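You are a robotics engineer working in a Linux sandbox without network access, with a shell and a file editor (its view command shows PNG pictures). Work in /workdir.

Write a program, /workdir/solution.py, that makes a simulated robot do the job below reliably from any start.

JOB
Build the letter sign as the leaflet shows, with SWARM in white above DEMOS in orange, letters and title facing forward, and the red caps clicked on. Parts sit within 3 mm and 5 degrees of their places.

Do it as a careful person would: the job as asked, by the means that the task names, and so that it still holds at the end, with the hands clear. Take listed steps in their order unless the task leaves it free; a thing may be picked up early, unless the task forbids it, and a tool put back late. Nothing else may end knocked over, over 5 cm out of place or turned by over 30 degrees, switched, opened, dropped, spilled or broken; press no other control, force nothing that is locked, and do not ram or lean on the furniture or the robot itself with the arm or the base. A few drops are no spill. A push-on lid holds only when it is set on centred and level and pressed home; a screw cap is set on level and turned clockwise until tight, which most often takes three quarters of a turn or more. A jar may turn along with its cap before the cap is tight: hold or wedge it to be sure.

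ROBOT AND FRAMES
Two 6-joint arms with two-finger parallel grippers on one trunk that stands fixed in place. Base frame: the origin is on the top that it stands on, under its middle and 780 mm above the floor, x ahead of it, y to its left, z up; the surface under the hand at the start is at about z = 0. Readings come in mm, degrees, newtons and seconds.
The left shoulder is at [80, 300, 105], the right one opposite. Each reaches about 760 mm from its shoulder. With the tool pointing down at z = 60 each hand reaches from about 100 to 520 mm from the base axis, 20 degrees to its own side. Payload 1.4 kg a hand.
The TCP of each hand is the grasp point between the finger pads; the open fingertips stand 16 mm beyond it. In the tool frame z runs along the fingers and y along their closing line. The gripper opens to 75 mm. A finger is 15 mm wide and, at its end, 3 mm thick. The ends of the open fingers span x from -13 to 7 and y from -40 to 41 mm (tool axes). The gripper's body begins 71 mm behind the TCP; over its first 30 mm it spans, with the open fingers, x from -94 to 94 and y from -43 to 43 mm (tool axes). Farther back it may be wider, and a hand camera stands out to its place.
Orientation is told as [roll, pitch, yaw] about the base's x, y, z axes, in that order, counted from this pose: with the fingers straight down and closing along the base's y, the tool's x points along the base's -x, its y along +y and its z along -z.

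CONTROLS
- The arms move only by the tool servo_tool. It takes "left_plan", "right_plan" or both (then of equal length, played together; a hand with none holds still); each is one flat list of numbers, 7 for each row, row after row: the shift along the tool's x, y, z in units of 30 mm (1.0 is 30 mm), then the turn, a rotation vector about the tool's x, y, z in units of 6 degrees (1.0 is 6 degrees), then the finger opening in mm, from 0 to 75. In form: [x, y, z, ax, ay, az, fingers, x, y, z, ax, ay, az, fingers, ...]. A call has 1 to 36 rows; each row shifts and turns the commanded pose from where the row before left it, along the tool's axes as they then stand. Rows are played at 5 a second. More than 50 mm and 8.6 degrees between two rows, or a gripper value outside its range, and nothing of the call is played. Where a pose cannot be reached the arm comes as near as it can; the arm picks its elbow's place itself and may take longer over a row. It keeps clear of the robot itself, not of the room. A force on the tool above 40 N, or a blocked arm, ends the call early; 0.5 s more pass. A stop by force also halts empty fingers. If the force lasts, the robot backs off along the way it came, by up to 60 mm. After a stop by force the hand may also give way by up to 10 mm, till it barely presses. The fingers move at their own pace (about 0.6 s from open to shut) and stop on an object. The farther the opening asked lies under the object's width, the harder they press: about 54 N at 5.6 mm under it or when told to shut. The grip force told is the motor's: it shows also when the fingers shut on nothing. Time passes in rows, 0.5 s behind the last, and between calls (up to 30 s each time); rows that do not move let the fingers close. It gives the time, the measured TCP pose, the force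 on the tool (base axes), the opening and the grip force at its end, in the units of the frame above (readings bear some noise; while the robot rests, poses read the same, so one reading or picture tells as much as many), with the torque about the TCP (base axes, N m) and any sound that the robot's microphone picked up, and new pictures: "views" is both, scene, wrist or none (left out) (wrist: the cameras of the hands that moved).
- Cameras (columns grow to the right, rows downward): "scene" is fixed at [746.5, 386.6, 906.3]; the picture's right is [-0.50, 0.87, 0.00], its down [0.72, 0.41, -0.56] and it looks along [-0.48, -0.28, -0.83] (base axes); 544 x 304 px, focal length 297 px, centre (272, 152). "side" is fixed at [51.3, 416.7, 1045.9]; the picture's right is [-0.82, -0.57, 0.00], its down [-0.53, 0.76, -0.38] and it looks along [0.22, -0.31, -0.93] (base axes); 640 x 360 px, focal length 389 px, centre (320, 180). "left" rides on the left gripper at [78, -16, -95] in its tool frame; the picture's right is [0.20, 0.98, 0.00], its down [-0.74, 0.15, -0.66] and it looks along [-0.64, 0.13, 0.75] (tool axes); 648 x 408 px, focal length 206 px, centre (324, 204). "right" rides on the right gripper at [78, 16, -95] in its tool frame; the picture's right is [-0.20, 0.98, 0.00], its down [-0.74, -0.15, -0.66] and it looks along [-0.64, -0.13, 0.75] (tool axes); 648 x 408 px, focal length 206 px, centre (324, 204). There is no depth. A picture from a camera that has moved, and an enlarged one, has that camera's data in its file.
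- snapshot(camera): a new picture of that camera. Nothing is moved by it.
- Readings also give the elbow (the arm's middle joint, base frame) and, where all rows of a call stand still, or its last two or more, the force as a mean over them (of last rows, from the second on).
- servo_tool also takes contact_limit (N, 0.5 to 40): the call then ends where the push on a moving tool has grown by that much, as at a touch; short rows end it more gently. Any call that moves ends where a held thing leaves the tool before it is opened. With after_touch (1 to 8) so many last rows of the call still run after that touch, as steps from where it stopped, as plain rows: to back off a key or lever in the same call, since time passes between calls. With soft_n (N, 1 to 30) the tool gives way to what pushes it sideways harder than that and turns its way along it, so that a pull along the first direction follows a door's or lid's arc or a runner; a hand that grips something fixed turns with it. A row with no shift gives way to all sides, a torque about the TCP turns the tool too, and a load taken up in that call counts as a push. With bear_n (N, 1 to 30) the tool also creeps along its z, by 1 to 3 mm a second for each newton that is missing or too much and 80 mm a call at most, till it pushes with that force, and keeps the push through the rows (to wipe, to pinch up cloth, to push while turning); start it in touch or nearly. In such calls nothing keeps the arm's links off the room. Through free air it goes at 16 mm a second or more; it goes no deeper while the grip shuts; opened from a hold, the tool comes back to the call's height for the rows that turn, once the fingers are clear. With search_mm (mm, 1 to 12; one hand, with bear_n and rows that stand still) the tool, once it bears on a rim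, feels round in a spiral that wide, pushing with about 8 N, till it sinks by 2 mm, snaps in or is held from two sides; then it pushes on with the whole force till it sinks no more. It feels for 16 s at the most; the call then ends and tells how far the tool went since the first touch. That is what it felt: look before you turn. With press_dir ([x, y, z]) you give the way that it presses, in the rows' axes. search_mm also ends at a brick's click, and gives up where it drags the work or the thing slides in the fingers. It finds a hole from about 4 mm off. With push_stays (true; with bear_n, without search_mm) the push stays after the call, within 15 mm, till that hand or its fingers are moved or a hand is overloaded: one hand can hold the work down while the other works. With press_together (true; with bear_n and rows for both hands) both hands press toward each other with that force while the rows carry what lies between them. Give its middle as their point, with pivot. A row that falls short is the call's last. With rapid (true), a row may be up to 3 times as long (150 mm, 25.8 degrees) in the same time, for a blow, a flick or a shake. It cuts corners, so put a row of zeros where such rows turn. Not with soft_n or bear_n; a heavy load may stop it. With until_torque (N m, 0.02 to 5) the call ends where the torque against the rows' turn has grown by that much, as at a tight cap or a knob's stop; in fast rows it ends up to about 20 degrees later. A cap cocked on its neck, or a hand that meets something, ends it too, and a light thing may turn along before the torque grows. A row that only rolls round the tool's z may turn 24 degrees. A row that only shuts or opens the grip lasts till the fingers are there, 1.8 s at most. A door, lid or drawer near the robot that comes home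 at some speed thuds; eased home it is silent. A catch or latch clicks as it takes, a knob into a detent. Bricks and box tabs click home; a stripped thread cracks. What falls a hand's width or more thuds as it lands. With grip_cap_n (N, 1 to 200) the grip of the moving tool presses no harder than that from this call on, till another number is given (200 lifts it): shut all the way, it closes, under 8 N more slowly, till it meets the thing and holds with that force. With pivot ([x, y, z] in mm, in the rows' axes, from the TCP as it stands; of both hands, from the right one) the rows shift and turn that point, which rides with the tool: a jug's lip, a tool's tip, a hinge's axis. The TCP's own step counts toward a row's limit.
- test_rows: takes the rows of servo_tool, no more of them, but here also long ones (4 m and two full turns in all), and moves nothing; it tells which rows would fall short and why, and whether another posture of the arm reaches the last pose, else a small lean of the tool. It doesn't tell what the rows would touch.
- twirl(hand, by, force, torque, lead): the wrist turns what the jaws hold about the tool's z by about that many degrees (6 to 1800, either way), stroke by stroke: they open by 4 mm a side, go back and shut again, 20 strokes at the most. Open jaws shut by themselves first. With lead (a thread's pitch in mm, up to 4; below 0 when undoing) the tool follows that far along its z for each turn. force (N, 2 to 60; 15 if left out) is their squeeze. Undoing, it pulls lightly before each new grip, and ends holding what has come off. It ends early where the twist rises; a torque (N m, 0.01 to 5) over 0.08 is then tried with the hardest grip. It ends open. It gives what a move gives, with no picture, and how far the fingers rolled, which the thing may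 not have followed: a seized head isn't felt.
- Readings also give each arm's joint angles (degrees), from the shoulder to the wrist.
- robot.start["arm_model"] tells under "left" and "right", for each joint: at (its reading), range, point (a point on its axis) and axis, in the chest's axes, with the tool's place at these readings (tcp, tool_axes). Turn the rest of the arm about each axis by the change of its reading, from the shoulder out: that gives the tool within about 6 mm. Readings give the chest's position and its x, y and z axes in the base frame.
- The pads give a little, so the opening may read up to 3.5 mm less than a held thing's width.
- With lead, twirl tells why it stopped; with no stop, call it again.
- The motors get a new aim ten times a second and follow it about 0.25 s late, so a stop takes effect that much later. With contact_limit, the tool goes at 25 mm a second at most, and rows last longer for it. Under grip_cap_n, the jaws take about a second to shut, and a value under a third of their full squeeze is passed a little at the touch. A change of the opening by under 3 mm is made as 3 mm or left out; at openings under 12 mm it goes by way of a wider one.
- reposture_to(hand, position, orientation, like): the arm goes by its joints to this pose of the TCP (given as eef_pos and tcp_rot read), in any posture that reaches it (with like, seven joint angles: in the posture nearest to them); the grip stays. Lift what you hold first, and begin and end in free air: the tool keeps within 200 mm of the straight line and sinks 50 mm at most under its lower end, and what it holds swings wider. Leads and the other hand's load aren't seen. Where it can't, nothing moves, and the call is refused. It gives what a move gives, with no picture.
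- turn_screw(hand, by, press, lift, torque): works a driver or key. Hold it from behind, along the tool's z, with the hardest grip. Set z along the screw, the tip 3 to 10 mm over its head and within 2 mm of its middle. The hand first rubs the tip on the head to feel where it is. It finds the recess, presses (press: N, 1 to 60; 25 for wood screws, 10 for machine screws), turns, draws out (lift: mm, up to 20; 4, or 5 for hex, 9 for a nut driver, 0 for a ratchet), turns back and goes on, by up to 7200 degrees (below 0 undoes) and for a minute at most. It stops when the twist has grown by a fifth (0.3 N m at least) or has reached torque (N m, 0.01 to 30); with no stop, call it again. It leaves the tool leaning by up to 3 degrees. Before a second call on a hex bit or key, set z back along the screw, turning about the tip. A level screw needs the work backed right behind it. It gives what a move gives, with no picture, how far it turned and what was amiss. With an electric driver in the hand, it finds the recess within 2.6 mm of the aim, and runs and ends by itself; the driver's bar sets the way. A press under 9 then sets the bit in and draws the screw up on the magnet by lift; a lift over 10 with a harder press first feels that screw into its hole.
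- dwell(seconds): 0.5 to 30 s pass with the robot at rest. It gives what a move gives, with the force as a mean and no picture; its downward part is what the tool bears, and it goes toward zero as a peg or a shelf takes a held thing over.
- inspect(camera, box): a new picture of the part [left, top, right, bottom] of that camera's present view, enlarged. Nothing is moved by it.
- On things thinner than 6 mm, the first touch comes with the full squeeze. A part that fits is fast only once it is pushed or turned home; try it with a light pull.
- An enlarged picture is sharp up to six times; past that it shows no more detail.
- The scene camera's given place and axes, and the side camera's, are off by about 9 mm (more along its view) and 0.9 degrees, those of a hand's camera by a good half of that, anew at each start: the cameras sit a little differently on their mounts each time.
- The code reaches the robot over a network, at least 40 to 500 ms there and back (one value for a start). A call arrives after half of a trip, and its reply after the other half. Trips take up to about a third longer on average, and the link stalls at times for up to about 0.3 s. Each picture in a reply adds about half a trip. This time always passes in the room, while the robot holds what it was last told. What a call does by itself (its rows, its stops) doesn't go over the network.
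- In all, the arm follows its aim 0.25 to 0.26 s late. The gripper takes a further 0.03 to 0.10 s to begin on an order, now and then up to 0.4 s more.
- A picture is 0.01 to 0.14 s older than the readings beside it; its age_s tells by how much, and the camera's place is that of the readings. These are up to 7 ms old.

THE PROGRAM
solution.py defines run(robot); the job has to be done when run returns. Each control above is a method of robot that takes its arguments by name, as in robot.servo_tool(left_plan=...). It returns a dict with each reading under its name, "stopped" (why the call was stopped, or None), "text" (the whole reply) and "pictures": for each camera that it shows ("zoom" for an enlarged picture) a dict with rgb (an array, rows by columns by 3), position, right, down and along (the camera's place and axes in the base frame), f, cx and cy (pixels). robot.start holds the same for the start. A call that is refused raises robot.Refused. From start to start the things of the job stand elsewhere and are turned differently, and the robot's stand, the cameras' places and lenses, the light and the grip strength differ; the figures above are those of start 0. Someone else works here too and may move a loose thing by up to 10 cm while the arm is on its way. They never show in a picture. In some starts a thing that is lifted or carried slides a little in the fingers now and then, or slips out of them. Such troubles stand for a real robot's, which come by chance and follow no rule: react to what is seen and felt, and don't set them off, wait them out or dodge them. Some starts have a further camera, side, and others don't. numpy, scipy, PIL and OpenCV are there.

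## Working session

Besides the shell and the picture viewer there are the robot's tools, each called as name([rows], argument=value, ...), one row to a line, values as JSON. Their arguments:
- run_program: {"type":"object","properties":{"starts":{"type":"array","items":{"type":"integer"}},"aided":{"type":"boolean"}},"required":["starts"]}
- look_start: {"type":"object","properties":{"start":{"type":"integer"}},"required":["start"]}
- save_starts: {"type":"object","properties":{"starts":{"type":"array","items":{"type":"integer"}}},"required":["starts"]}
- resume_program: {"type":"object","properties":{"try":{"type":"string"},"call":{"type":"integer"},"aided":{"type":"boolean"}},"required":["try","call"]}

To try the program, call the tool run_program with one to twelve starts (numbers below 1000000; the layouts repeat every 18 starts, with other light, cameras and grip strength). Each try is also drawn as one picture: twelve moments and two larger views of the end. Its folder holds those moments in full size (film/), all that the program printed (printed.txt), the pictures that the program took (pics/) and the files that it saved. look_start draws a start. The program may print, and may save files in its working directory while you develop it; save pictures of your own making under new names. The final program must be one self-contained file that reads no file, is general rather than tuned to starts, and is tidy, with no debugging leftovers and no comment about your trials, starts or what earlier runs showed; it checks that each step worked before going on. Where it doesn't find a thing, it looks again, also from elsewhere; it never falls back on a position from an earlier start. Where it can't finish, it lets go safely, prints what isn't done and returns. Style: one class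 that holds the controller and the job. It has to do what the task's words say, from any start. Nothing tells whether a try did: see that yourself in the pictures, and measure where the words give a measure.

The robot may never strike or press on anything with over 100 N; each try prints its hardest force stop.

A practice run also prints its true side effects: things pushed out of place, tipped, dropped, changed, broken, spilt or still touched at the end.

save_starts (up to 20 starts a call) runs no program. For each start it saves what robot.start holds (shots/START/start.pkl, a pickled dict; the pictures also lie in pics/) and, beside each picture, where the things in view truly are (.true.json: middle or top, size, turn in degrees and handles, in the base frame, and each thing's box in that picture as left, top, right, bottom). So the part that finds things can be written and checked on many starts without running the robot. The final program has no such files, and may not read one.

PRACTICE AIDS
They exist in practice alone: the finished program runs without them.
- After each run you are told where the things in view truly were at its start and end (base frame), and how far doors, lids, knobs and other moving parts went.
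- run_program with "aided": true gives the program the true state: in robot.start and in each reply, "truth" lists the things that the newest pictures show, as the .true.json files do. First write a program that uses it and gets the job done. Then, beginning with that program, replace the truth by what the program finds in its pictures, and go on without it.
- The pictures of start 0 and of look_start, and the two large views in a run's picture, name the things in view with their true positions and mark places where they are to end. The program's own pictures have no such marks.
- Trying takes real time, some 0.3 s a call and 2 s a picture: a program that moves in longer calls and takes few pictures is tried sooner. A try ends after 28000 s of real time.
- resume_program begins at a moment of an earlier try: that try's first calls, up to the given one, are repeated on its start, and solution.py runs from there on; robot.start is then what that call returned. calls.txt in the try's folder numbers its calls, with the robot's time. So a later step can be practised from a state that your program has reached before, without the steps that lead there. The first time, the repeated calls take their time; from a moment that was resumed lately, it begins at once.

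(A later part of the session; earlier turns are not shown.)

```bash
cd /workdir; cat src/p2*.py src/p3*.py
```

```text
# ---------------------------------------------------------------- the parts

GRAIN = 0.4
SKIM = cv2.getStructuringElement(cv2.MORPH_ELLIPSE, (5, 5))
CHANCE = np.random.default_rng(0)
ON_EDGE = turn(0, 90)[:3, :3]


def rectangle(width, depth, x=0.0, y=0.0):
    return np.array([[-width, -depth], [width, -depth], [width, depth], [-width, depth]]) / 2 + [x, y]


def circle(diameter, x=0.0, y=0.0):
    angle = np.arange(24) * np.pi / 12
    return np.c_[np.cos(angle), np.sin(angle)] * diameter / 2 + [x, y]


def mirrored(half):
    return half + [(-x, y) for x, y in half[::-1] if x]


def prism_edges(outline, low, high, outward):
    """Points on a prism's edges: place, direction, and the normals of the two faces that meet there."""
    sides = np.c_[np.roll(outline, -1, 0) - outline, np.zeros(len(outline))]
    along, up = unit(sides), np.array([0, 0, 1.0])
    normals = np.cross(along, up) * outward * np.sign(np.cross(np.c_[outline, sides[:, 2]], sides)[:, 2].sum())
    rims, corners = [], []
    for i, corner in enumerate(outline):
        length = np.linalg.norm(sides[i])
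        count = max(1, round(length / (2 + length / 60)))
        for part, level in itertools.product((np.arange(count) + 0.5) / count, (low, high)):
            rims.append([np.r_[corner, level] + part * sides[i], along[i], normals[i], up])
        count = max(1, round((high - low) / 2))
        for part in (np.arange(count) + 0.5) / count:
            corners.append([np.r_[corner, low + part * (high - low)], up, normals[i], normals[i - 1]])
    return np.array(rims), np.array(corners)


def solid(filled, cut=(), axes=np.eye(3)):
    """A shape from prisms (outline, low, high) along the last of the axes: its edges and its bulk."""
    prisms = [(np.array(outline, float), low, high, i < len(filled))
              for i, (outline, low, high) in enumerate([*filled, *cut])]
    ends = np.vstack([np.c_[outline, np.full(len(outline), level)] for outline, *levels, _ in prisms for level in levels])
    box = np.array([ends.min(0), ends.max(0)])
    size = np.ceil((box[1] - box[0] + 4) / GRAIN).astype(int)[1::-1]
    floor, roof = np.full(size, 1e3, "f4"), np.full(size, -1e3, "f4")
    for outline, low, high, fills in prisms:
        corners = np.round(((outline - box[0, :2] + 2) / GRAIN - 0.5) * 16).astype("i4")
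        area = cv2.fillPoly(np.zeros(size, "u1"), [corners], 1, shift=4) > 0
        if fills:
            floor[area], roof[area] = np.minimum(floor[area], low), np.maximum(roof[area], high)
        else:
            from_above, from_below = area & (high >= roof), area & (low <= floor)
            roof[from_above], floor[from_below] = low, high
    shape = Record(axes=axes, box=box, floor=cv2.dilate(floor, SKIM) + 0.3, roof=cv2.erode(roof, SKIM) - 0.3)
    rims, corners = map(np.concatenate, zip(*[prism_edges(*prism[:3], 1 if prism[3] else -1) for prism in prisms]))
    (above, above_out), (below, below_out) = [
        [inside(shape, rims[:, 0] + [0, 0, up] + out * rims[:, 2]) for out in (-1.2, 1.2)] for up in (1, -1)]
    roofed, floored = above & above_out, below & below_out
    rims[roofed | (above & ~below), 3] *= -1
    edges = np.concatenate([rims, corners])
    keep = ~inside(shape, edges[:, 0]) & ~np.r_[roofed & floored, np.zeros(len(corners), bool)]
    shape.hollow = np.r_[roofed | floored, np.zeros(len(corners), bool)][keep]
    shape.points, shape.tangents, *shape.normals = np.swapaxes(edges[keep] @ axes.T, 0, 1)
    shape.round = (shape.normals[0] * shape.normals[1]).sum(1) > 0.85
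    bulk = lattice(*[np.linspace(low + 2, high - 2, round((high - low) / 5) + 1) for low, high in box.T])
    deep = np.all([inside(shape, bulk + off) for off in lattice([-1, 1], [-1, 1], [0])], 0)
    shape.core = CHANCE.permutation(bulk[deep]) @ axes.T
    shape.middle = axes @ box.mean(0)
    shape.size = abs(axes @ (box[1] - box[0]))
    shape.radius = np.linalg.norm(shape.size) / 2
    spans = [np.array([[*outline.min(0), low], [*outline.max(0), high]]) for outline, low, high, fills in prisms if fills]
    shape.boxes = [(shift(*axes @ span.mean(0)), abs(axes @ (span[1] - span[0])) / 2) for span in spans]
    shape.corners = shape.middle + lattice(*[[-0.5, 0.5]] * 3) * shape.size
    shape.outlooks = np.full((9 ** 3, 40), -1)
    return shape


def inside(shape, points):
    """Whether points, told along the prisms' axes, lie in the shape's bulk."""
    cell = ((points[..., :2] - shape.box[0, :2] + 2) / GRAIN).astype(int)
    at = cell[..., 1].clip(0, shape.floor.shape[0] - 1), cell[..., 0].clip(0, shape.floor.shape[1] - 1)
    return (points[..., 2] > shape.floor[at]) & (points[..., 2] < shape.roof[at])


def hides(shape, points, eye):
    """Whether the shape stands between the eye and each point (both in the shape's frame)."""
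    points = points @ shape.axes
    rays = eye @ shape.axes - points + 1e-9
    walls = (shape.box[:, None] - points) / rays
    enter, leave = walls.min(0).max(1).clip(0), walls.max(0).min(1).clip(None, 1)
    hidden = leave > enter
    if not hidden.any():
        return hidden
    steps = enter[hidden, None] + (leave - enter)[hidden, None] * np.linspace(0.08, 1, 20) ** 1.6
    hidden[hidden] = inside(shape, points[hidden, None] + steps[..., None] * rays[hidden, None]).any(1)
    return hidden


def edges_toward(shape, eye):
    """The numbers of the edge points that show from a place in the shape's frame."""
    rays = unit(eye - shape.points)
    first, second = ((rays * normals).sum(1) for normals in shape.normals)
    lit = np.where(shape.hollow, np.minimum(first, second), np.maximum(first, second)) > 0.03
    chosen = np.flatnonzero(np.where(shape.round, first * second < 0, lit))
    return chosen[~hides(shape, shape.points[chosen], eye)]


GLYPHS = {
    "S": [[(-17.4, 24.3), (-6.1, 25.1), (-4.9, 21.9), (-1.3, 20.5), (4.2, 20.9), (6, 24), (3.6, 26.9), (-8, 30.7),
           (-13.3, 33.6), (-16.3, 40.1), (-15.1, 45.7), (-9.8, 50.6), (-0.6, 52.2), (9, 50.9), (14.6, 46.3),
           (16.4, 40.6), (5.7, 39.9), (4.6, 42.8), (1.1, 44.3), (-4, 43.9), (-5.6, 41.6), (-4.1, 39.2), (8.3, 35),
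           (15.4, 30), (17.6, 23.4), (15.6, 17.7), (9.2, 13.1), (0, 11.8), (-8.6, 12.8), (-15, 17.3)]],
    "W": [mirrored([(0, 36), (5.4, 12), (16.5, 12), (24.9, 52), (14.1, 52), (10.5, 30), (5.3, 52)])],
    "A": [mirrored([(6.7, 19), (9.1, 12), (20.9, 12), (6.7, 51.8)]), mirrored([(4.3, 28), (0, 42)])],
    "R": [[(-18.6, 52), (2, 52), (7.9, 51.6), (13, 49.2), (16.1, 45.1), (16.8, 40.3), (15.6, 36), (12.3, 32.2),
           (8.4, 30.5), (18.7, 12), (5, 12), (-4.1, 28.4), (-6.7, 28.4), (-6.7, 12), (-18.6, 12)],
          [(-6.7, 44.4), (0.6, 44.4), (3.5, 43.4), (5, 40.6), (4, 37.4), (0.6, 35.7), (-6.7, 35.7)]],
    "M": [mirrored([(0, 29.4), (5.3, 51.9), (20.7, 51.9), (20.7, 12), (10.7, 12), (10.7, 40.2), (4.2, 12)])],
    "D": [[(-18, 52), (-0.6, 52), (4.4, 51.5), (9.9, 49.4), (14.4, 45.3), (17.4, 39.3), (18.2, 32), (17.4, 24.8),
           (14.5, 19), (9.8, 14.9), (4.6, 12.6), (-1, 12), (-18, 12)],
          [(-6.3, 43.3), (-2.1, 43.3), (1.6, 42.3), (4.6, 39.2), (6.2, 32.2), (4.8, 25.6), (1.8, 22), (-2.1, 20.9),
           (-6.3, 20.9)]],
    "E": [[(-16.4, 52), (15.7, 52), (15.7, 43.7), (-4.7, 43.7), (-4.7, 36.7), (13.7, 36.7), (13.7, 28.3),
           (-4.7, 28.3), (-4.7, 20.9), (16.4, 20.9), (16.4, 12), (-16.4, 12)]],
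    "O": [mirrored([(0, 52.3), (6.8, 51.7), (12.2, 49.5), (16.6, 45.4), (19.4, 39.2), (20.1, 32.3), (19.4, 25.4),
                    (16.7, 19.2), (12.4, 15.1), (7, 12.6), (0, 11.9)]),
          mirrored([(0, 43.5), (3.6, 42.4), (6.8, 39), (8.2, 32.4), (6.9, 25.8), (3.8, 22), (0, 20.9)])],
}
PITCH, PIN_X = 58.0, 161.0
UPRIGHT = np.eye(4)[None]
HALF_TURNS = turn(2, [0, 180])
FLIPS = np.array([np.eye(4), turn(2, 180), turn(0, 180), turn(1, 180)])
FINGER_GAP, RELEASE_GAP = 5, 3


def grasps_of(shape, grips):
    """The tool's poses on a part, leaning all ways about the closing line. A grip: the axis that the fingers
    close along, the width there, the middle of the place to hold, how far the tips reach past it, its cost."""
    poses, facts = [], []
    for (axis, width, middle, reach, cost), flip in itertools.product(grips, (0, 180)):
        leans = turn(1, np.arange(-180, 180, 6)) @ shift(z=reach - FINGER[0, 0])
        poses += list(shift(*middle) @ turn(2, flip + 90 * (1 - axis)) @ DOWN @ leans)
        facts += [(width, cost)] * len(leans)
    poses, (widths, costs) = np.reshape(poses, (-1, 4, 4)), np.reshape(facts, (-1, 2)).T
    free = clearances(carry(poses, skin_at(widths + 2 * FINGER_GAP)), shape.boxes).min(1) > 3 if grips else []
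    return Record(poses=poses[free], widths=widths[free], costs=costs[free])


def kind(name, colour, shape, rests=UPRIGHT, alike=UPRIGHT, twins=UPRIGHT, grips=(), face=2, weight=0.1):
    """A kind of part. rests: how it can lie, the common ways first; alike: turns that leave it the same;
    twins: moves about its middle that leave it much alike; face: the axis along which one tells them apart."""
    settled = [np.eye(4)]
    for rest in rests[1:]:
        x, y, _ = carry(rest, shape.middle)
        settled.append(shift(-x, -y, -carry(rest, shape.points)[:, 2].min()) @ rest)
    return Record(name=name, colour=colour, shape=shape, rests=settled, alike=alike, face=face, weight=weight,
                  twins=shift(*shape.middle) @ twins @ shift(*-shape.middle), grasps=grasps_of(shape, grips))


def letter(glyph, colour):
    outer, *holes = GLYPHS[glyph]
    shape = solid([(rectangle(50, 10.5, 0, 6.75), -12, 12), (outer, -10.9, 10.9)],
                  [(hole, -12, 12) for hole in holes], ON_EDGE)
    return kind(f"{colour} {glyph}", colour, shape, [np.eye(4), *turn(0, [-88.6, 88.6]), *turn(1, [98, -98])],
                HALF_TURNS if glyph in "AMOW" else UPRIGHT, FLIPS, face=1, weight=0.25,
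                grips=[(1, 21.8, (0, 0, 42), 14, 0), (1, 21.8, (0, 0, 42), 8, 0.3), (1, 21.8, (0, 0, 46), 8, 0.7),
                       (0, 50, (0, 0, 8), 0.5, 1.8)])


BOARD = kind("board", "wood", solid([(rectangle(808, 277), 0, BOARD_TOP)]), alike=HALF_TURNS)
BASE = kind("base", "grey", solid(
    [(rectangle(360, 125), 0.5, 16)] + [(circle(8, x, -18), 16, 43) for x in (-PIN_X, PIN_X)],
    [(rectangle(25.2, 25.2, x, 38), 6, 16) for x in (-PIN_X, PIN_X)] + [(rectangle(59.2, 15.2, 0, -50.2), 6, 16)]),
    twins=HALF_TURNS)
RAIL = kind("rail", "blue", solid(
    [(rectangle(350, 38), 0.55, 15.75)],
    [(rectangle(51.2, 25.2, i * PITCH), 8, 16) for i in range(-2, 3)] + [(circle(9.2, x), 0, 16) for x in (-PIN_X, PIN_X)]),
    alike=HALF_TURNS, twins=np.array([shift(i * PITCH) for i in (0, -1, 1)]), weight=1.2,
    grips=[(1, 38, (x, 0, 10), 5.5, abs(x) / 25) for x in (0, -20, 20, -45, 45)] + [(1, 38, (0, 0, 10), 3, 0.5)])
TITLE = kind("title", "grey", solid([(rectangle(58, 14), 1, 28), (rectangle(54, 0.4, 0, -7), 13, 26)]),
             [np.eye(4), *turn(0, [-90, 90]), turn(1, 90)], twins=FLIPS, face=1,
             grips=[(1, 14, (0, 0, 21), 7, 0), (0, 58, (0, 0, 18), 2, 1)])
RISER = kind("riser", "grey", solid([(rectangle(24, 24), 1.5, 70), (circle(8), 70, 97)]),
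             turn(0, [0, 90]), turn(2, np.arange(0, 360, 90)), weight=0.4, grips=[(0, 24, (0, 0, 53), 5, 0)])
CAP = kind("cap", "red", solid([(circle(18), 0, 18.7)], [(circle(8.5), 0, 13)]),
           turn(0, [0, 90, 180]), turn(2, np.arange(0, 360, 15)), turn(0, [0, 180, 90, -90]),
           grips=[(0, 18, (0, 0, 10), 4.5, 0), (0, 18, (0, 0, 10), 2.5, 0.5)])
TITLE_PRINT = lattice([0.0], np.arange(17, 23), np.arange(-24, 25))[:, [2, 0, 1]].reshape(6, -1, 3) - [0, 7, 0]
UPPER_WORD = [letter(glyph, "white") for glyph in "SWARM"]
LOWER_WORD = [letter(glyph, "orange") for glyph in "DEMOS"]
LETTERS = UPPER_WORD + LOWER_WORD
KIT = [BASE, TITLE, RISER, RISER, RAIL, RAIL, *[CAP] * 4, *LETTERS]


def sign_seats():
    """The places of the parts in the leaflet's order, each on the part of another seat. depth: how far the part
    goes in; releases: (height, forward tilt, cost) at which it may be let go where the hand lacks room."""
    seats = []

    def add(name, kind, on, place, depth, releases=(), pins=()):
        seats.append(Record(name=name, kind=kind, on=on, pose=shift(*place), depth=depth,
                            releases=[(0, 0, 0), *releases], pins=pins, part=None))
        return seats[-1]

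    ends = (("left", -PIN_X), ("right", PIN_X))
    base = add("base", BASE, None, (0, 0, 0), 0)
    add("title", TITLE, base, (0, -50.2, 6), 10)
    risers = [add(f"{end} riser", RISER, base, (x, 38, 6), 10) for end, x in ends]
    upper = add("upper rail", RAIL, base, (0, 38, 76), 28, pins=risers)
    lower = add("lower rail", RAIL, base, (0, -18, 16), 28, [(17, 4, 1), (21, 5, 1.5)])
    for riser, (end, x) in zip(risers, ends):
        add(f"lower {end} cap", CAP, base, (x, -18, 32), 12)
        add(f"upper {end} cap", CAP, riser, (0, 0, 86), 12)
    for word, rail in ((UPPER_WORD, upper), (LOWER_WORD, lower)):
        for i, kind in enumerate(word):
            add(kind.name, kind, rail, ((i - 2) * PITCH, 0, 8), 8, [(2, 3, 0.7)])
    return seats

# ---------------------------------------------------------------- pictures

# The edges of a finger that its hand's camera always sees, and those that it sees from the pad's side.
FINGER_BACK = [[(5.1, 2.6, 15.6), (6.2, 6.75, -12.5), (6.35, 20.85, -47.3)],
               [(5.1, 2.6, 15.6), (4.4, 0, 15.9)]]
FINGER_FAR = [[(4.4, 0, 15.9), (-6.3, 0.1, 16), (-17.8, 0, 2.1), (-29.9, 0.65, -12), (-51.2, 2, -38)]]
HAND_BEGINS = 0.417


def camera_pose(picture):
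    left, _, right = np.linalg.svd(np.c_[picture["right"], picture["down"], picture["along"]])
    pose = shift(*picture["position"])
    pose[:3, :3] = left @ right
    return pose


def open_view(picture, **facts):
    """A picture with its lens. Its pose in the room, its mount on the tool and its mask are set later."""
    return Record(image=cv2.GaussianBlur(picture["rgb"].astype("f4"), (0, 0), 0.7), focus=picture["f"],
                  centre=np.array([picture["cx"], picture["cy"]]) - 0.5, maps=None, **facts)


def pixels(view, points):
    """Where points of the camera's frame show in the picture."""
    return points[..., :2] / np.maximum(points[..., 2:], 1e-3) * view.focus + view.centre


def sample(image, spots):
    flat = np.ascontiguousarray(spots.reshape(-1, spots.shape[-2], 2), "f4")
    found = cv2.remap(image, flat, None, cv2.INTER_LINEAR, borderMode=cv2.BORDER_REPLICATE)
    return found.reshape(spots.shape[:-1] + image.shape[2:])


def mask_hand(view):
    """Marks the pixels that the two fingers (1 and 2) and the rest of the hand (4) cover."""
    view.mask = np.zeros(view.image.shape[:2], "u1")
    for bit, sign in ((1, 1), (2, -1)):
        layer = np.zeros_like(view.mask)
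        for piece in zip(FINGER, FINGER[1:]):
            corners = [(x, sign * (view.opening / 2 + y), z) for z, far, near, thick in piece
                       for x in (far - 0.7, near + 0.7) for y in (-0.5, thick + 1)]
            outline = pixels(view, carry(inverse(view.mount), corners))
            cv2.fillConvexPoly(layer, cv2.convexHull(outline.round().astype("i4")), bit)
        view.mask |= cv2.dilate(layer, None)
    view.mask[max(0, int(view.centre[1] + HAND_BEGINS * view.focus)):] = 4
    view.mask[:3] = view.mask[-3:] = view.mask[:, :3] = view.mask[:, -3:] = 4


def in_sight(view, points, others=()):
    """Whether points of the room show in a view, past the hand and past others, given as (shape, pose)."""
    local = carry(inverse(view.pose), points)
    spot = pixels(view, local).round().clip(0, np.array(view.mask.shape[::-1]) - 1).astype(int)
    cover = view.mask[spot[:, 1], spot[:, 0]]
    across = carry(view.mount, local)[:, 1]
    shown = (local[:, 2] > 15) & (cover < 4)
    for bit, sign in ((1, 1), (2, -1)):
        before_pad = np.maximum(sign * across - 1.5, sign * view.mount[1, 3] + 1) < view.opening / 2
        shown &= before_pad | (cover & bit == 0)
    if others and shown.any():
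        eye, middle = view.pose[:3, 3], points[shown].mean(0)
        toward = np.array([pose[:3, :3] @ shape.middle + pose[:3, 3] for shape, pose in others]) - eye
        ray = middle - eye
        apart = np.linalg.norm(toward - (toward @ ray / (ray @ ray)).clip(0, 1)[:, None] * ray, axis=1)
        apart -= np.linalg.norm(points[shown] - middle, axis=1).max()
        for (shape, pose), distance in zip(others, apart):
            if distance < shape.radius:
                back = inverse(pose)
                shown[shown] = ~hides(shape, carry(back, points[shown]), carry(back, eye))
    return shown


def trace(view, points, tangents, reach):
    """Seeks edges across a model's edges (camera frame). Gives the normals, and the three best finds
    of each point: their distances along its normal from the picture's corner, and their strengths."""
    spots = pixels(view, points)
    along = unit(pixels(view, points + tangents / 2) - spots)
    normals = along[:, ::-1] * [-1, 1]
    steps = np.arange(-reach - 2, reach + 3)
    strips = sample(view.image, spots[None, :, None] + normals[:, None] * steps[:, None]
                    + np.multiply.outer([-1.5, 0, 1.5], along)[:, :, None])
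    profile = strips.mean(0)
    slope = np.linalg.norm(profile[:, 2:] - profile[:, :-2], axis=2) / 2
    sideways = np.linalg.norm(strips[0] - strips[2], axis=2)[:, 2:-2] / 3
    level = (profile[:, 4:] + profile[:, :-4]).max(2) / 2 + 25
    before, here, after = slope[:, :-2], slope[:, 1:-1], slope[:, 2:]
    strength = np.where((here >= before) & (here > after), (here - 1.5 * sideways).clip(0) / level, 0)
    offset = steps[2:-2] + (before - after) / np.minimum(before - 2 * here + after, -1e-6) / 2
    best = np.argsort(-strength, 1)[:, :3]
    found = (spots * normals).sum(1)[:, None] + np.take_along_axis(offset, best, 1)
    return normals, found, np.take_along_axis(strength, best, 1)


def misfit(view, pose, points, normals, found):
    """How far the finds lie from a frame's points (pixels), and how its twist moves these."""
    local = carry(inverse(view.pose) @ pose, points)
    slope = np.c_[normals, -(local[:, :2] * normals).sum(1) / local[:, 2]] * view.focus / local[:, 2:]
    slope = slope @ view.pose[:3, :3].T @ pose[:3, :3]
    return found - (pixels(view, local) * normals).sum(1)[:, None], np.c_[slope, np.cross(points, slope)]


def fit(sights, pose, doubt):
    """Fits a frame's pose to edges. sights: (view, points, tangents); doubt: the covariance of its twist.
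    Gives the pose, what the pictures tell of the twist (information, pull) and how well they bear it out."""
    prior, twist, width = np.linalg.inv(doubt), np.zeros(6), None
    root = np.linalg.cholesky(doubt)
    while True:
        traces = []
        for view, points, tangents in sights:
            local = inverse(view.pose) @ pose @ from_twist(twist)
            scale = view.focus / carry(local, points)[:, 2]
            if width is None:
                ahead = unit(np.cross(tangents, carry(inverse(local), np.zeros(3)) - points))
                wobble = np.linalg.norm(np.c_[ahead, np.cross(points, ahead)] @ root, axis=1)
                reach = 2.5 * np.percentile(wobble * scale, 80)
            else:
                reach = 2 * width * np.median(scale)
            finds = trace(view, carry(local, points), tangents @ local[:3, :3].T, int(min(reach, 45)) + 2)
            traces.append((view, points, scale, *finds))
        scale, strength = (np.concatenate([entry[i] for entry in traces]) for i in (2, 5))
        clear = strength ** 2 / (strength ** 2 + 0.03 ** 2)
        trust = clear * np.sqrt(strength.clip(0, 0.3) / 0.3 + 0.05)
        first = width is None
        width = np.median(wobble) * 0.6 if first else width / 2.5
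        blur = np.hypot(0.55, scale * max(width, 0.25))[:, None]
        for step in range(2):
            now = pose @ from_twist(twist)
            gaps, slopes = map(np.concatenate, zip(*[misfit(view, now, points, normals, found)
                                                     for view, points, _, normals, found, _ in traces]))
            if first and step == 0 and np.median(blur) > 1.2:
                draws = np.vstack([np.zeros(6), CHANCE.normal(size=(300, 6))]) @ root.T
                few = slice(None, None, len(gaps) // 150 + 1)
                left = (gaps[few] - (draws @ slopes[few].T)[..., None]) / blur[few]
                twist = draws[(trust[few] / (1 + left ** 2)).max(2).sum(1).argmax()]
                gaps = gaps - (slopes @ twist)[:, None]
            near = np.exp(-0.5 * (gaps / blur) ** 2)
            pick = np.arange(len(gaps)), (trust * near).argmax(1)
            weight = (trust * near)[pick] / blur[:, 0] ** 2 * scale.clip(0, 1) / 2
            information = slopes.T @ (slopes * weight[:, None])
            pull = slopes.T @ (weight * gaps[pick]) + information @ twist
            twist = np.linalg.solve(information + prior, pull)
        if width <= 0.25 and not first:
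            ends = np.cumsum([len(points) for _, points, _ in sights])[:-1]
            return Record(pose=pose @ from_twist(twist), twist=twist, information=information, pull=pull,
                          support=np.split((clear * near)[pick], ends))


def sight(view, shape, pose, others=(), most=400):
    """The edge points of a part that a view shows, or None if they are too few."""
    middle = carry(inverse(view.pose) @ pose, shape.middle)
    borders = np.array([-view.centre, view.image.shape[1::-1] - view.centre]) / view.focus
    if ((middle[:2] - borders * middle[2]) * [[-1], [1]] / np.hypot(1, borders)).max() > shape.radius:
        return None
    chosen = edges_toward(shape, carry(inverse(pose), view.pose[:3, 3]))
    chosen = chosen[in_sight(view, carry(pose, shape.points[chosen]), others)]
    if len(chosen) < 12:
        return None
    chosen = chosen[np.linspace(0, len(chosen) - 1, min(most, len(chosen))).astype(int)]
    return view, shape.points[chosen], shape.tangents[chosen]


def find_mount(views):
    """The camera's true pose on the tool, from the outlines of the open fingers in its views."""
    told = views[0].mount
    blend = Record(**vars(views[0]))
    blend.image = sum(np.sqrt(view.image * 255) for view in views) / len(views)
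    points, tangents = [], []
    for sign, line in itertools.product((1, -1), FINGER_BACK + FINGER_FAR):
        line = (np.array(line) + [0, blend.opening / 2, 0]) * [1, sign, 1]
        for start, end in zip(line, line[1:]):
            count = int(np.linalg.norm(end - start) / 1.2) + 1
            points += [start + (end - start) * (i + 0.5) / count for i in range(count)]
            tangents += [unit(end - start)] * count
    points, tangents = carry(inverse(told), points), np.array(tangents) @ told[:3, :3]
    keep = points[:, 1] < HAND_BEGINS * points[:, 2]
    points, tangents = points[keep], tangents[keep]
    normals = unit(pixels(blend, points + tangents) - pixels(blend, points))[:, ::-1] * [-1, 1]
    shifts = lattice(np.arange(-12, 13), np.arange(-12, 13), np.arange(-24, 25, 2))
    spots = pixels(blend, points[::2] + shifts[:, None])
    grey = blend.image.sum(2)
    step = abs(sample(grey, spots + normals[::2]) - sample(grey, spots - normals[::2]))
    best = shift(*shifts[step.clip(0, 60).mean(1).argmax()])
    blend.pose = np.eye(4)
    for size in (2, 1):
        best = fit([(blend, points, tangents)], best, doubts(size, 0.6)).pose
    return told @ inverse(best)
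```

```bash
cd /workdir; cat src/p4*.py src/p5*.py
```

```text
# ---------------------------------------------------------------- colours and searching

def likeness(rgb, colour):
    """How well picture values suit a colour, from 0 to 1."""
    red, green, blue = np.moveaxis(np.log(rgb + 10), -1, 0)
    warm, rosy = red - blue, red - green
    vivid = ramp(rosy - 0.22 * warm, 0.08, 0.2) * ramp(warm, 0.2, 0.5)
    if colour == "blue":
        return ramp(warm, -0.2, -0.45)
    if colour == "red":
        return vivid * ramp(rosy - 0.66 * warm, -0.08, 0.08)
    if colour == "orange":
        return vivid * ramp(rosy - 0.7 * warm, 0.1, -0.1)
    if colour == "wood":
        return ramp(warm, 0.08, 0.2) * ramp(red, np.log(70), np.log(130)) * (1 - vivid)
    plain = (1 - vivid) * ramp(warm, -0.7, -0.4)
    if colour == "white":
        return plain * ramp(blue, np.log(70), np.log(170))
    return plain * ramp(warm, 0.3, 0.12) * ramp(blue, np.log(240), np.log(170))


def white_balance(views):
    """The gains that make the table's cloth grey."""
    values = np.log(np.concatenate([view.image[view.mask == 0][::20] for view in views]) + 10)
    tints = values - values[:, 1:2]
    dull = (values[:, 1] > np.log(50)) & (abs(tints).max(1) < 0.3)
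    warm = tints[dull, 0] - tints[dull, 2]
    return np.exp(-np.median(tints[dull][warm < np.percentile(warm, 70)], 0)).astype("f4")


def ground_grid(step):
    return lattice(np.arange(100, 520, step), np.arange(-500, 700, step), [0.0]).reshape(len(range(100, 520, step)), -1, 3)


def ground_map(view, points, colour):
    """A view's colour on a level grid, and how much it counts there."""
    local = carry(inverse(view.pose), points)
    spots = pixels(view, local)
    weight = (sample(view.mask, spots) == 0) * ramp(local[..., 2], 20, 40)
    distance = np.linalg.norm(local, axis=-1)
    weight *= ramp((view.pose[2, 3] - points[..., 2]) / distance, 0.3, 0.8) * (250 / distance).clip(0, 1)
    return likeness(sample(view.image, spots), colour), weight.astype("f4")


def mean_map(views, points, colour):
    values, weights = np.swapaxes([ground_map(view, points, colour) for view in views], 0, 1)
    return (values * weights).sum(0) / (weights.sum(0) + 0.05)


COLOURS = ("blue", "red", "orange", "white", "grey", "wood")
TILE = 30.0
TILE_PLACES = lattice(*[np.arange(-12.5, 15, 5)] * 2, [0.0])


def evidence(view):
    """Half-size maps for and against an edge in each of eight directions, and for and against each colour."""
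    if view.maps is None:
        across, down = (cv2.Sobel(view.image, -1, *order, scale=1 / 8) for order in ((1, 0), (0, 1)))
        level = cv2.blur(view.image.max(2), (5, 5)) + 25
        double = (across ** 2 - down ** 2).sum(2), 2 * (across * down).sum(2)
        power = np.hypot(*double) + 1e-6
        strength = power / (power + (0.04 * level) ** 2)
        edges = np.array([cv2.dilate(strength * ramp((double[0] * np.cos(angle) + double[1] * np.sin(angle)) / power,
                                                     0.55, 0.9), np.ones((5, 5))) for angle in np.arange(8, dtype="f4") * np.pi / 4])
        edges = np.array([cv2.blur(edge, (3, 3))[::2, ::2] for edge in edges])
        colours = np.array([likeness(view.image[::2, ::2], colour) for colour in COLOURS])
        maps = np.concatenate([edges - 0.4 * edges.mean(0) - 0.25, colours - 0.5]) * (view.mask[::2, ::2] == 0)
        view.maps = (maps * 100).astype("i1")
    return view.maps


def outlooks(shape, eyes):
    """For each eye, a fixed number of the shape's edge points that show from about its direction."""
    cells = (unit(eyes - shape.middle) * 4).round()
    keys = ((cells + 4) @ [81, 9, 1]).astype(int)
    for i in np.flatnonzero(shape.outlooks[keys, 0] < 0):
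        if shape.outlooks[keys[i], 0] < 0:
            chosen = edges_toward(shape, shape.middle + unit(cells[i] + 0.1) * (250 + shape.radius))
            shape.outlooks[keys[i]] = CHANCE.choice(chosen, 40, replace=len(chosen) < 40)
    return shape.outlooks[keys]


def votes(view, kind, poses):
    """What a view says for each of these poses, shifted to each place of a tile."""
    shape, maps = kind.shape, evidence(view)
    local = inverse(view.pose) @ poses
    chosen = outlooks(shape, inverse(local)[:, :3, 3])
    points = carry(local, shape.points[chosen])
    along = pixels(view, carry(local, shape.points[chosen] + shape.tangents[chosen])) - pixels(view, points)
    layers = np.round(np.arctan2(along[..., 0], -along[..., 1]) * 8 / np.pi).astype("i4") % 8
    core = carry(local, shape.core[:12])
    layers = np.c_[layers, np.full(core.shape[:2], 8 + COLOURS.index(kind.colour), "i4")]
    points, places = np.concatenate([points, core], 1).astype("f4"), (TILE_PLACES @ view.pose[:3, :3]).astype("f4")
    x, y, z = (points[:, None, :, i] + places[:, i, None] for i in range(3))
    scale = np.float32(view.focus / 2) / np.maximum(z, 1)
    column = (x * scale + np.float32(view.centre[0] / 2 + 0.5)).clip(0, maps.shape[2] - 1).astype("i4")
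    row = (y * scale + np.float32(view.centre[1] / 2 + 0.5)).clip(0, maps.shape[1] - 1).astype("i4")
    return maps.take((layers[:, None] * maps.shape[1] + row) * maps.shape[2] + column).mean(2, "f4") / 100


def best_views(views, points, count, others=()):
    """The views that show these points most fully and largest, each with its worth."""
    worth = [in_sight(view, points, others).mean() ** 2
             * min(2, view.focus / np.linalg.norm(points.mean(0) - view.pose[:3, 3])) for view in views]
    return [(views[i], worth[i]) for i in np.argsort(worth)[::-1][:count] if worth[i] > 0.3 * max(max(worth), 0.1)]


def legibility(view, pose, others):
    """How clearly a view shows print where a title at this pose has it: below 0 for a blank face, 0 if hidden."""
    points = carry(pose, TITLE_PRINT)
    shown = in_sight(view, points.reshape(-1, 3), others).reshape(points.shape[:2])[:, 1:-1]
    if unit(points.mean((0, 1)) - view.pose[:3, 3]) @ pose[:3, 1] < 0.2 or shown.mean() < 0.3:
        return 0
    grey = np.log(sample(view.image, pixels(view, carry(inverse(view.pose), points))).sum(2) + 20)
    return (ramp(np.percentile(abs(grey[:, 2:] - grey[:, :-2])[shown], 65), 0.1, 0.25) - 0.4) * shown.mean()


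def judge(views, kind, pose, doubt, others):
    """Fits a part to these views. The score, up to 1, tells how well edges and colour agree; the merit also
    grows with the length of the edges that agree, and falls with that of those that don't."""
    sights = [seen for seen in (sight(view, kind.shape, pose, others, 200) for view in views) if seen]
    if not sights:
        return Record(kind=kind, pose=pose, score=0, merit=-np.inf)
    found = fit(sights, pose, doubt)
    core, support = carry(found.pose, kind.shape.core[:30]), np.concatenate(found.support)
    colour = np.concatenate([likeness(sample(view.image, pixels(view, carry(inverse(view.pose), core))), kind.colour)
                             [in_sight(view, core, others)] for view in views] + [[0]])
    printed = sum(legibility(view, found.pose, others) for view in views) if kind is TITLE else 0
    return Record(kind=kind, pose=found.pose, score=support.mean() * (0.4 + 0.6 * ramp(colour.mean(), 0.1, 0.6)),
                  merit=(support - 0.4).sum() + 200 * printed)


def vantages(side):
    """Postures to look from."""
    joints = CHANCE.uniform([-110, -40, -55, -80, -55, -110], [110, 50, 65, -8, 55, 110], (60000, 6))
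    tools = forward(side, joints)
    x, z = tools[:, 0, 3], tools[:, 2, 3]
    return joints[(x > 130) & (x < 470) & (z > 80) & (z < 290) & (tools[:, 2, 2] < -0.6)][:7000]


def view_worth(lens, cameras, points, faces):
    """How well each camera pose shows each point and the face there, and from which of six sides."""
    local = carry(inverse(cameras).astype("f4"), points).astype("f4")
    covered = cv2.dilate(lens.mask, np.ones((45, 45))) > 0
    spots = pixels(lens, local).clip(0, np.array(covered.shape[::-1]) - 1).astype("i4")
    rays = (cameras[:, None, :3, 3] - points).astype("f4")
    distance = np.linalg.norm(rays, axis=2)
    worth = (lens.focus ** 2 / (local[..., 2].clip(1) * distance)).clip(0, 1) * ramp(local[..., 2], 60, 100)
    worth *= ~covered[spots[..., 1], spots[..., 0]] * ramp(rays[..., 2] / distance, 0.37, 0.6) * ramp(rays[..., 2] / distance, 1.05, 0.93)
    if faces is not None:
        worth *= ramp(abs((rays * faces).sum(2)) / distance, 0.2, 0.65)
    return worth, np.round(np.arctan2(rays[..., 1], rays[..., 0]) * 3 / np.pi).astype("i1") % 6

# ---------------------------------------------------------------- the robot and its job

JOINT_OFFSETS = (0.5, 0.6, 0.6, 2.5, 1.2, 2.5)
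DETOUR = 5
HIGH_FLOOR = 125
CERTAIN = np.zeros((6, 6))
WANDER = doubts(0.6, 0.17)
PICTURE_FLOOR = doubts(0.15, 0.2)
SIZE_DOUBT = 0.5


class SignBuilder:
    """Arms and parts are frames in one tree, and one Kalman filter holds the doubts about all of them."""

    def __init__(self, robot):
        self.robot, self.reply = robot, robot.start
        self.frames, self.doubt = [], np.zeros((0, 0))
        self.arms = [self.add_arm(side) for side in SIDES]
        self.busy, self.parts, self.board = self.arms[0], [], None
        self.site, self.half_width, self.floor = shift(290) @ turn(2, -90), 450, 0
        self.mishaps, self.lost, self.ignored = [], [], []
        self.seats, self.seat, self.troubled, self.snapped = sign_seats(), None, False, False

    # ------------------------------------------------------------ what is known

    def add_frame(self, parent, step, doubt, **facts):
        """A frame's pose is its parent's, then its step as planned or read, then its error as estimated."""
        count = len(self.doubt)
        frame = Record(parent=parent, step=step, error=np.eye(4), slot=slice(count, count + 6), **facts)
        self.doubt = np.pad(self.doubt, (0, 6))
        self.doubt[frame.slot, frame.slot] = doubt
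        self.frames.append(frame)
        return frame

    def add_arm(self, side):
        links = [self.add_frame(None, shift(*SHOULDER[side]), doubts(6, 0.5))]
        for axis, offset in zip(JOINT_AXES, JOINT_OFFSETS):
            links.append(self.add_frame(links[-1], None, doubts(0.3, 0.1 + offset * np.eye(3)[axis])))
        flange = self.add_frame(links[-1], LINKS[-1], doubts(1, 0.5))
        picture = self.reply["pictures"][side]
        lens = open_view(picture, opening=WIDE_OPEN, mount=inverse(read_tool(self.reply, side)) @ camera_pose(picture))
        mask_hand(lens)
        arm = Record(side=side, links=links[1:], flange=flange, tool=self.add_frame(flange, np.eye(4), WANDER),
                     joints=np.zeros(6), links_at=read_joints(self.reply, side),
                     command=None, aim=None, bias=np.zeros(6), lead=np.zeros(3),
                     opening=WIDE_OPEN, holds=None, width=0, lens=lens, gains=1, vantages=vantages(side))
        self.set_joints(arm, arm.links_at)
        return arm

    def set_joints(self, arm, joints):
        """Takes a reading in. What was seen of the tool's wander fades with the way that the arm went."""
        for link, before, axis, angle in zip(arm.links, (np.eye(4), *LINKS), JOINT_AXES, joints):
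            link.step = before @ turn(axis, angle)
        gone = np.linalg.norm(joints - arm.joints)
        kept, slot = np.exp(-gone / 30 - 0.1 * min(gone, 1)), arm.tool.slot
        arm.joints, arm.tool.error = joints, from_twist(to_twist(arm.tool.error) * kept)
        self.doubt[slot] *= kept
        self.doubt[:, slot] *= kept
        self.doubt[slot, slot] += (1 - kept ** 2) * WANDER

    def note(self, reply):
        """Takes a reply in. A link stays where it is while its motor turns within the play."""
        self.reply = reply
        for arm in self.arms:
            motors = read_joints(reply, arm.side)
            arm.links_at = arm.links_at.clip(motors - PLAY, motors + PLAY)
            self.set_joints(arm, arm.links_at)

    def pose(self, frame):
        local = frame.step @ frame.error
        return local if frame.parent is None else self.pose(frame.parent) @ local

    def lever(self, frame):
        """How the errors of all frames turn into a twist of this one."""
        lever, below = np.zeros((6, len(self.doubt))), np.eye(4)
        while frame is not None:
            lever[:, frame.slot] = adjoint(inverse(below))
            below, frame = frame.step @ frame.error @ below, frame.parent
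        return lever

    def correct(self, change):
        for frame in self.frames:
            frame.error = frame.error @ from_twist(change[frame.slot])

    def settle(self, part, parent, pose, doubt):
        """Lets a part ride on another frame from now on, at this pose in the room."""
        part.parent, part.error = parent, np.eye(4)
        part.step = pose if parent is None else inverse(self.pose(parent)) @ pose
        self.doubt[part.slot] = self.doubt[:, part.slot] = 0
        self.doubt[part.slot, part.slot] = doubt

    def bodies(self, without=()):
        return [(part.kind.shape, self.pose(part)) for part in self.parts if part not in without]

    def measure(self, view, part, slack=CERTAIN, wander=CERTAIN):
        """Fits one part to a view; None if the view shows too little of it.
        slack: how far the part may have shifted; wander: doubt about the tool that holds for this view alone."""
        tool, pose = view.arm.tool, self.pose(part)
        seen = sight(view, part.kind.shape, pose, self.bodies([part, self.board]))
        if seen is None:
            return None
        onto = adjoint(inverse(pose) @ self.pose(tool))
        depth = np.r_[carry(inverse(pose), view.pose[:3, 3]) * SIZE_DOUBT / part.kind.shape.radius, 0, 0, 0]
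        lever = self.lever(part) - onto @ self.lever(tool)
        floor = PICTURE_FLOOR + np.outer(depth, depth) + onto @ wander @ onto.T
        found = fit([seen], pose, lever @ self.doubt @ lever.T + floor + slack)
        soften = np.linalg.inv(np.eye(6) + found.information @ floor)
        return Record(lever=lever, twist=found.twist, support=found.support[0].mean(),
                      information=soften @ found.information, pull=soften @ found.pull)

    def fuse(self, measures):
        """Learns from the measures that agree with each other."""
        if not measures:
            return
        levers, informations = (np.array([getattr(m, name) for m in measures]) for name in ("lever", "information"))
        twists, pulls = np.array([m.twist for m in measures]), np.array([m.pull for m in measures])
        weights = trust = ramp(np.array([m.support for m in measures]), 0.25, 0.5)
        for patience in (400, 100, 30, 15, 15):
            information = np.vstack(levers).T @ np.vstack(informations * weights[:, None, None] @ levers)
            doubt = np.linalg.solve(np.eye(len(self.doubt)) + self.doubt @ information, self.doubt)
            change = doubt @ np.vstack(levers).T @ (pulls * weights[:, None]).ravel()
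            left = twists - levers @ change
            weights = trust / (1 + np.einsum("mi,mij,mj->m", left, informations, left) / patience) ** 2
        self.correct(change)
        self.doubt = (doubt + doubt.T) / 2

    def study(self, view, parts, restless=()):
        """Learns from one view, and tells how well it bears out each part that it shows.
        restless: parts that may have moved, each with a guess at the move and the doubt about that guess."""
        self.revisit(view)
        measures, moves = {part: measure for part in parts if (measure := self.measure(view, part))}, {}
        to_beat = {part: measure.support + 0.06 for part, measure in measures.items()}
        for part, guess, slack in restless:
            before, part.error = part.error, part.error @ guess
            moved = part in measures and self.measure(view, part, slack)
            if moved and moved.support > to_beat[part]:
                measures[part], to_beat[part], moves[part] = moved, moved.support, (part.error, slack)
            part.error = before
        for part, (error, slack) in moves.items():
            part.error = error
            self.doubt[part.slot, part.slot] += slack
        self.fuse(list(measures.values()))
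        self.revisit(view)
        return {part: measure.support for part, measure in measures.items()}

    def calibrate(self, views, rounds):
        """Learns from many views at once. Each round starts from the last one's poses, but doubts them anew."""
        start = self.doubt.copy()
        for _ in range(rounds):
            self.doubt, measures = 0.85 * self.doubt + 0.15 * start, []
            for view in views:
                self.revisit(view)
                for part in self.parts:
                    measures.append(self.measure(view, part, wander=WANDER))
                    if measures[-1]:
                        measures[-1].lever[:, view.arm.tool.slot] = 0
            self.doubt = start.copy()
            self.fuse([m for m in measures if m])

    def revisit(self, view):
        """Sets the arm's frames back to the moment of a view."""
        self.set_joints(view.arm, view.joints)
        view.pose = self.pose(view.arm.tool) @ view.mount

    def align_views(self, views):
        """Calibrates the arms roughly, so that the blue and the wood lie in the same places in all views."""
        prior, total = np.linalg.inv(self.doubt), np.zeros(len(self.doubt))
        for blur in (3, 3, 2, 2, 1.2, 1.2, 0.8, 0.8):
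            levers, information, pull = [], prior.copy(), -prior @ total
            for view in views:
                self.revisit(view)
                levers.append(adjoint(self.pose(view.arm.tool)) @ self.lever(view.arm.tool))
            levers = np.vstack(levers)
            for colour, height in (("blue", BOARD_TOP + 11), ("wood", BOARD_TOP)):
                points = ground_grid(7) + [0, 0, height]
                values, weights, slopes = [], [], []
                for view in views:
                    value, weight = ground_map(view, points, colour)
                    shown = cv2.GaussianBlur((weight > 0).astype("f4"), None, blur)
                    value = cv2.GaussianBlur(value * (weight > 0), None, blur) / (shown + 1e-6)
                    rays = points - view.pose[:3, 3]
                    slope = np.dstack([*np.gradient(value, 7), 0 * value])
                    slope[..., 2] = -(slope * rays).sum(2) / rays[..., 2]
                    values.append(value.ravel())
                    weights.append((weight * ramp(shown, 0.7, 0.95)).ravel())
                    slopes.append(np.dstack([slope, np.cross(points, slope)]).reshape(-1, 6))
                values, weights, slopes = np.array(values), np.array(weights), np.array(slopes)
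                gaps = values - (values * weights).sum(0) / (weights.sum(0) + 1e-6)
                weights = weights / (1 + (gaps / 0.25) ** 2)
                gaps = values - (values * weights).sum(0) / (weights.sum(0) + 1e-6)
                weighted = slopes * weights[..., None]
                shared = np.hstack(weighted) / np.sqrt(weights.sum(0) + 1e-6)[:, None]
                own = block_diag(*np.swapaxes(weighted, 1, 2) @ slopes)
                information += levers.T @ (own - shared.T @ shared) @ levers
                pull += levers.T @ np.einsum("vgi,vg->vi", weighted, gaps).ravel()
            change = np.linalg.solve(information, pull)
            self.correct(change)
            total += change
        self.doubt = np.linalg.inv(information)
        for view in views:
            self.revisit(view)
```

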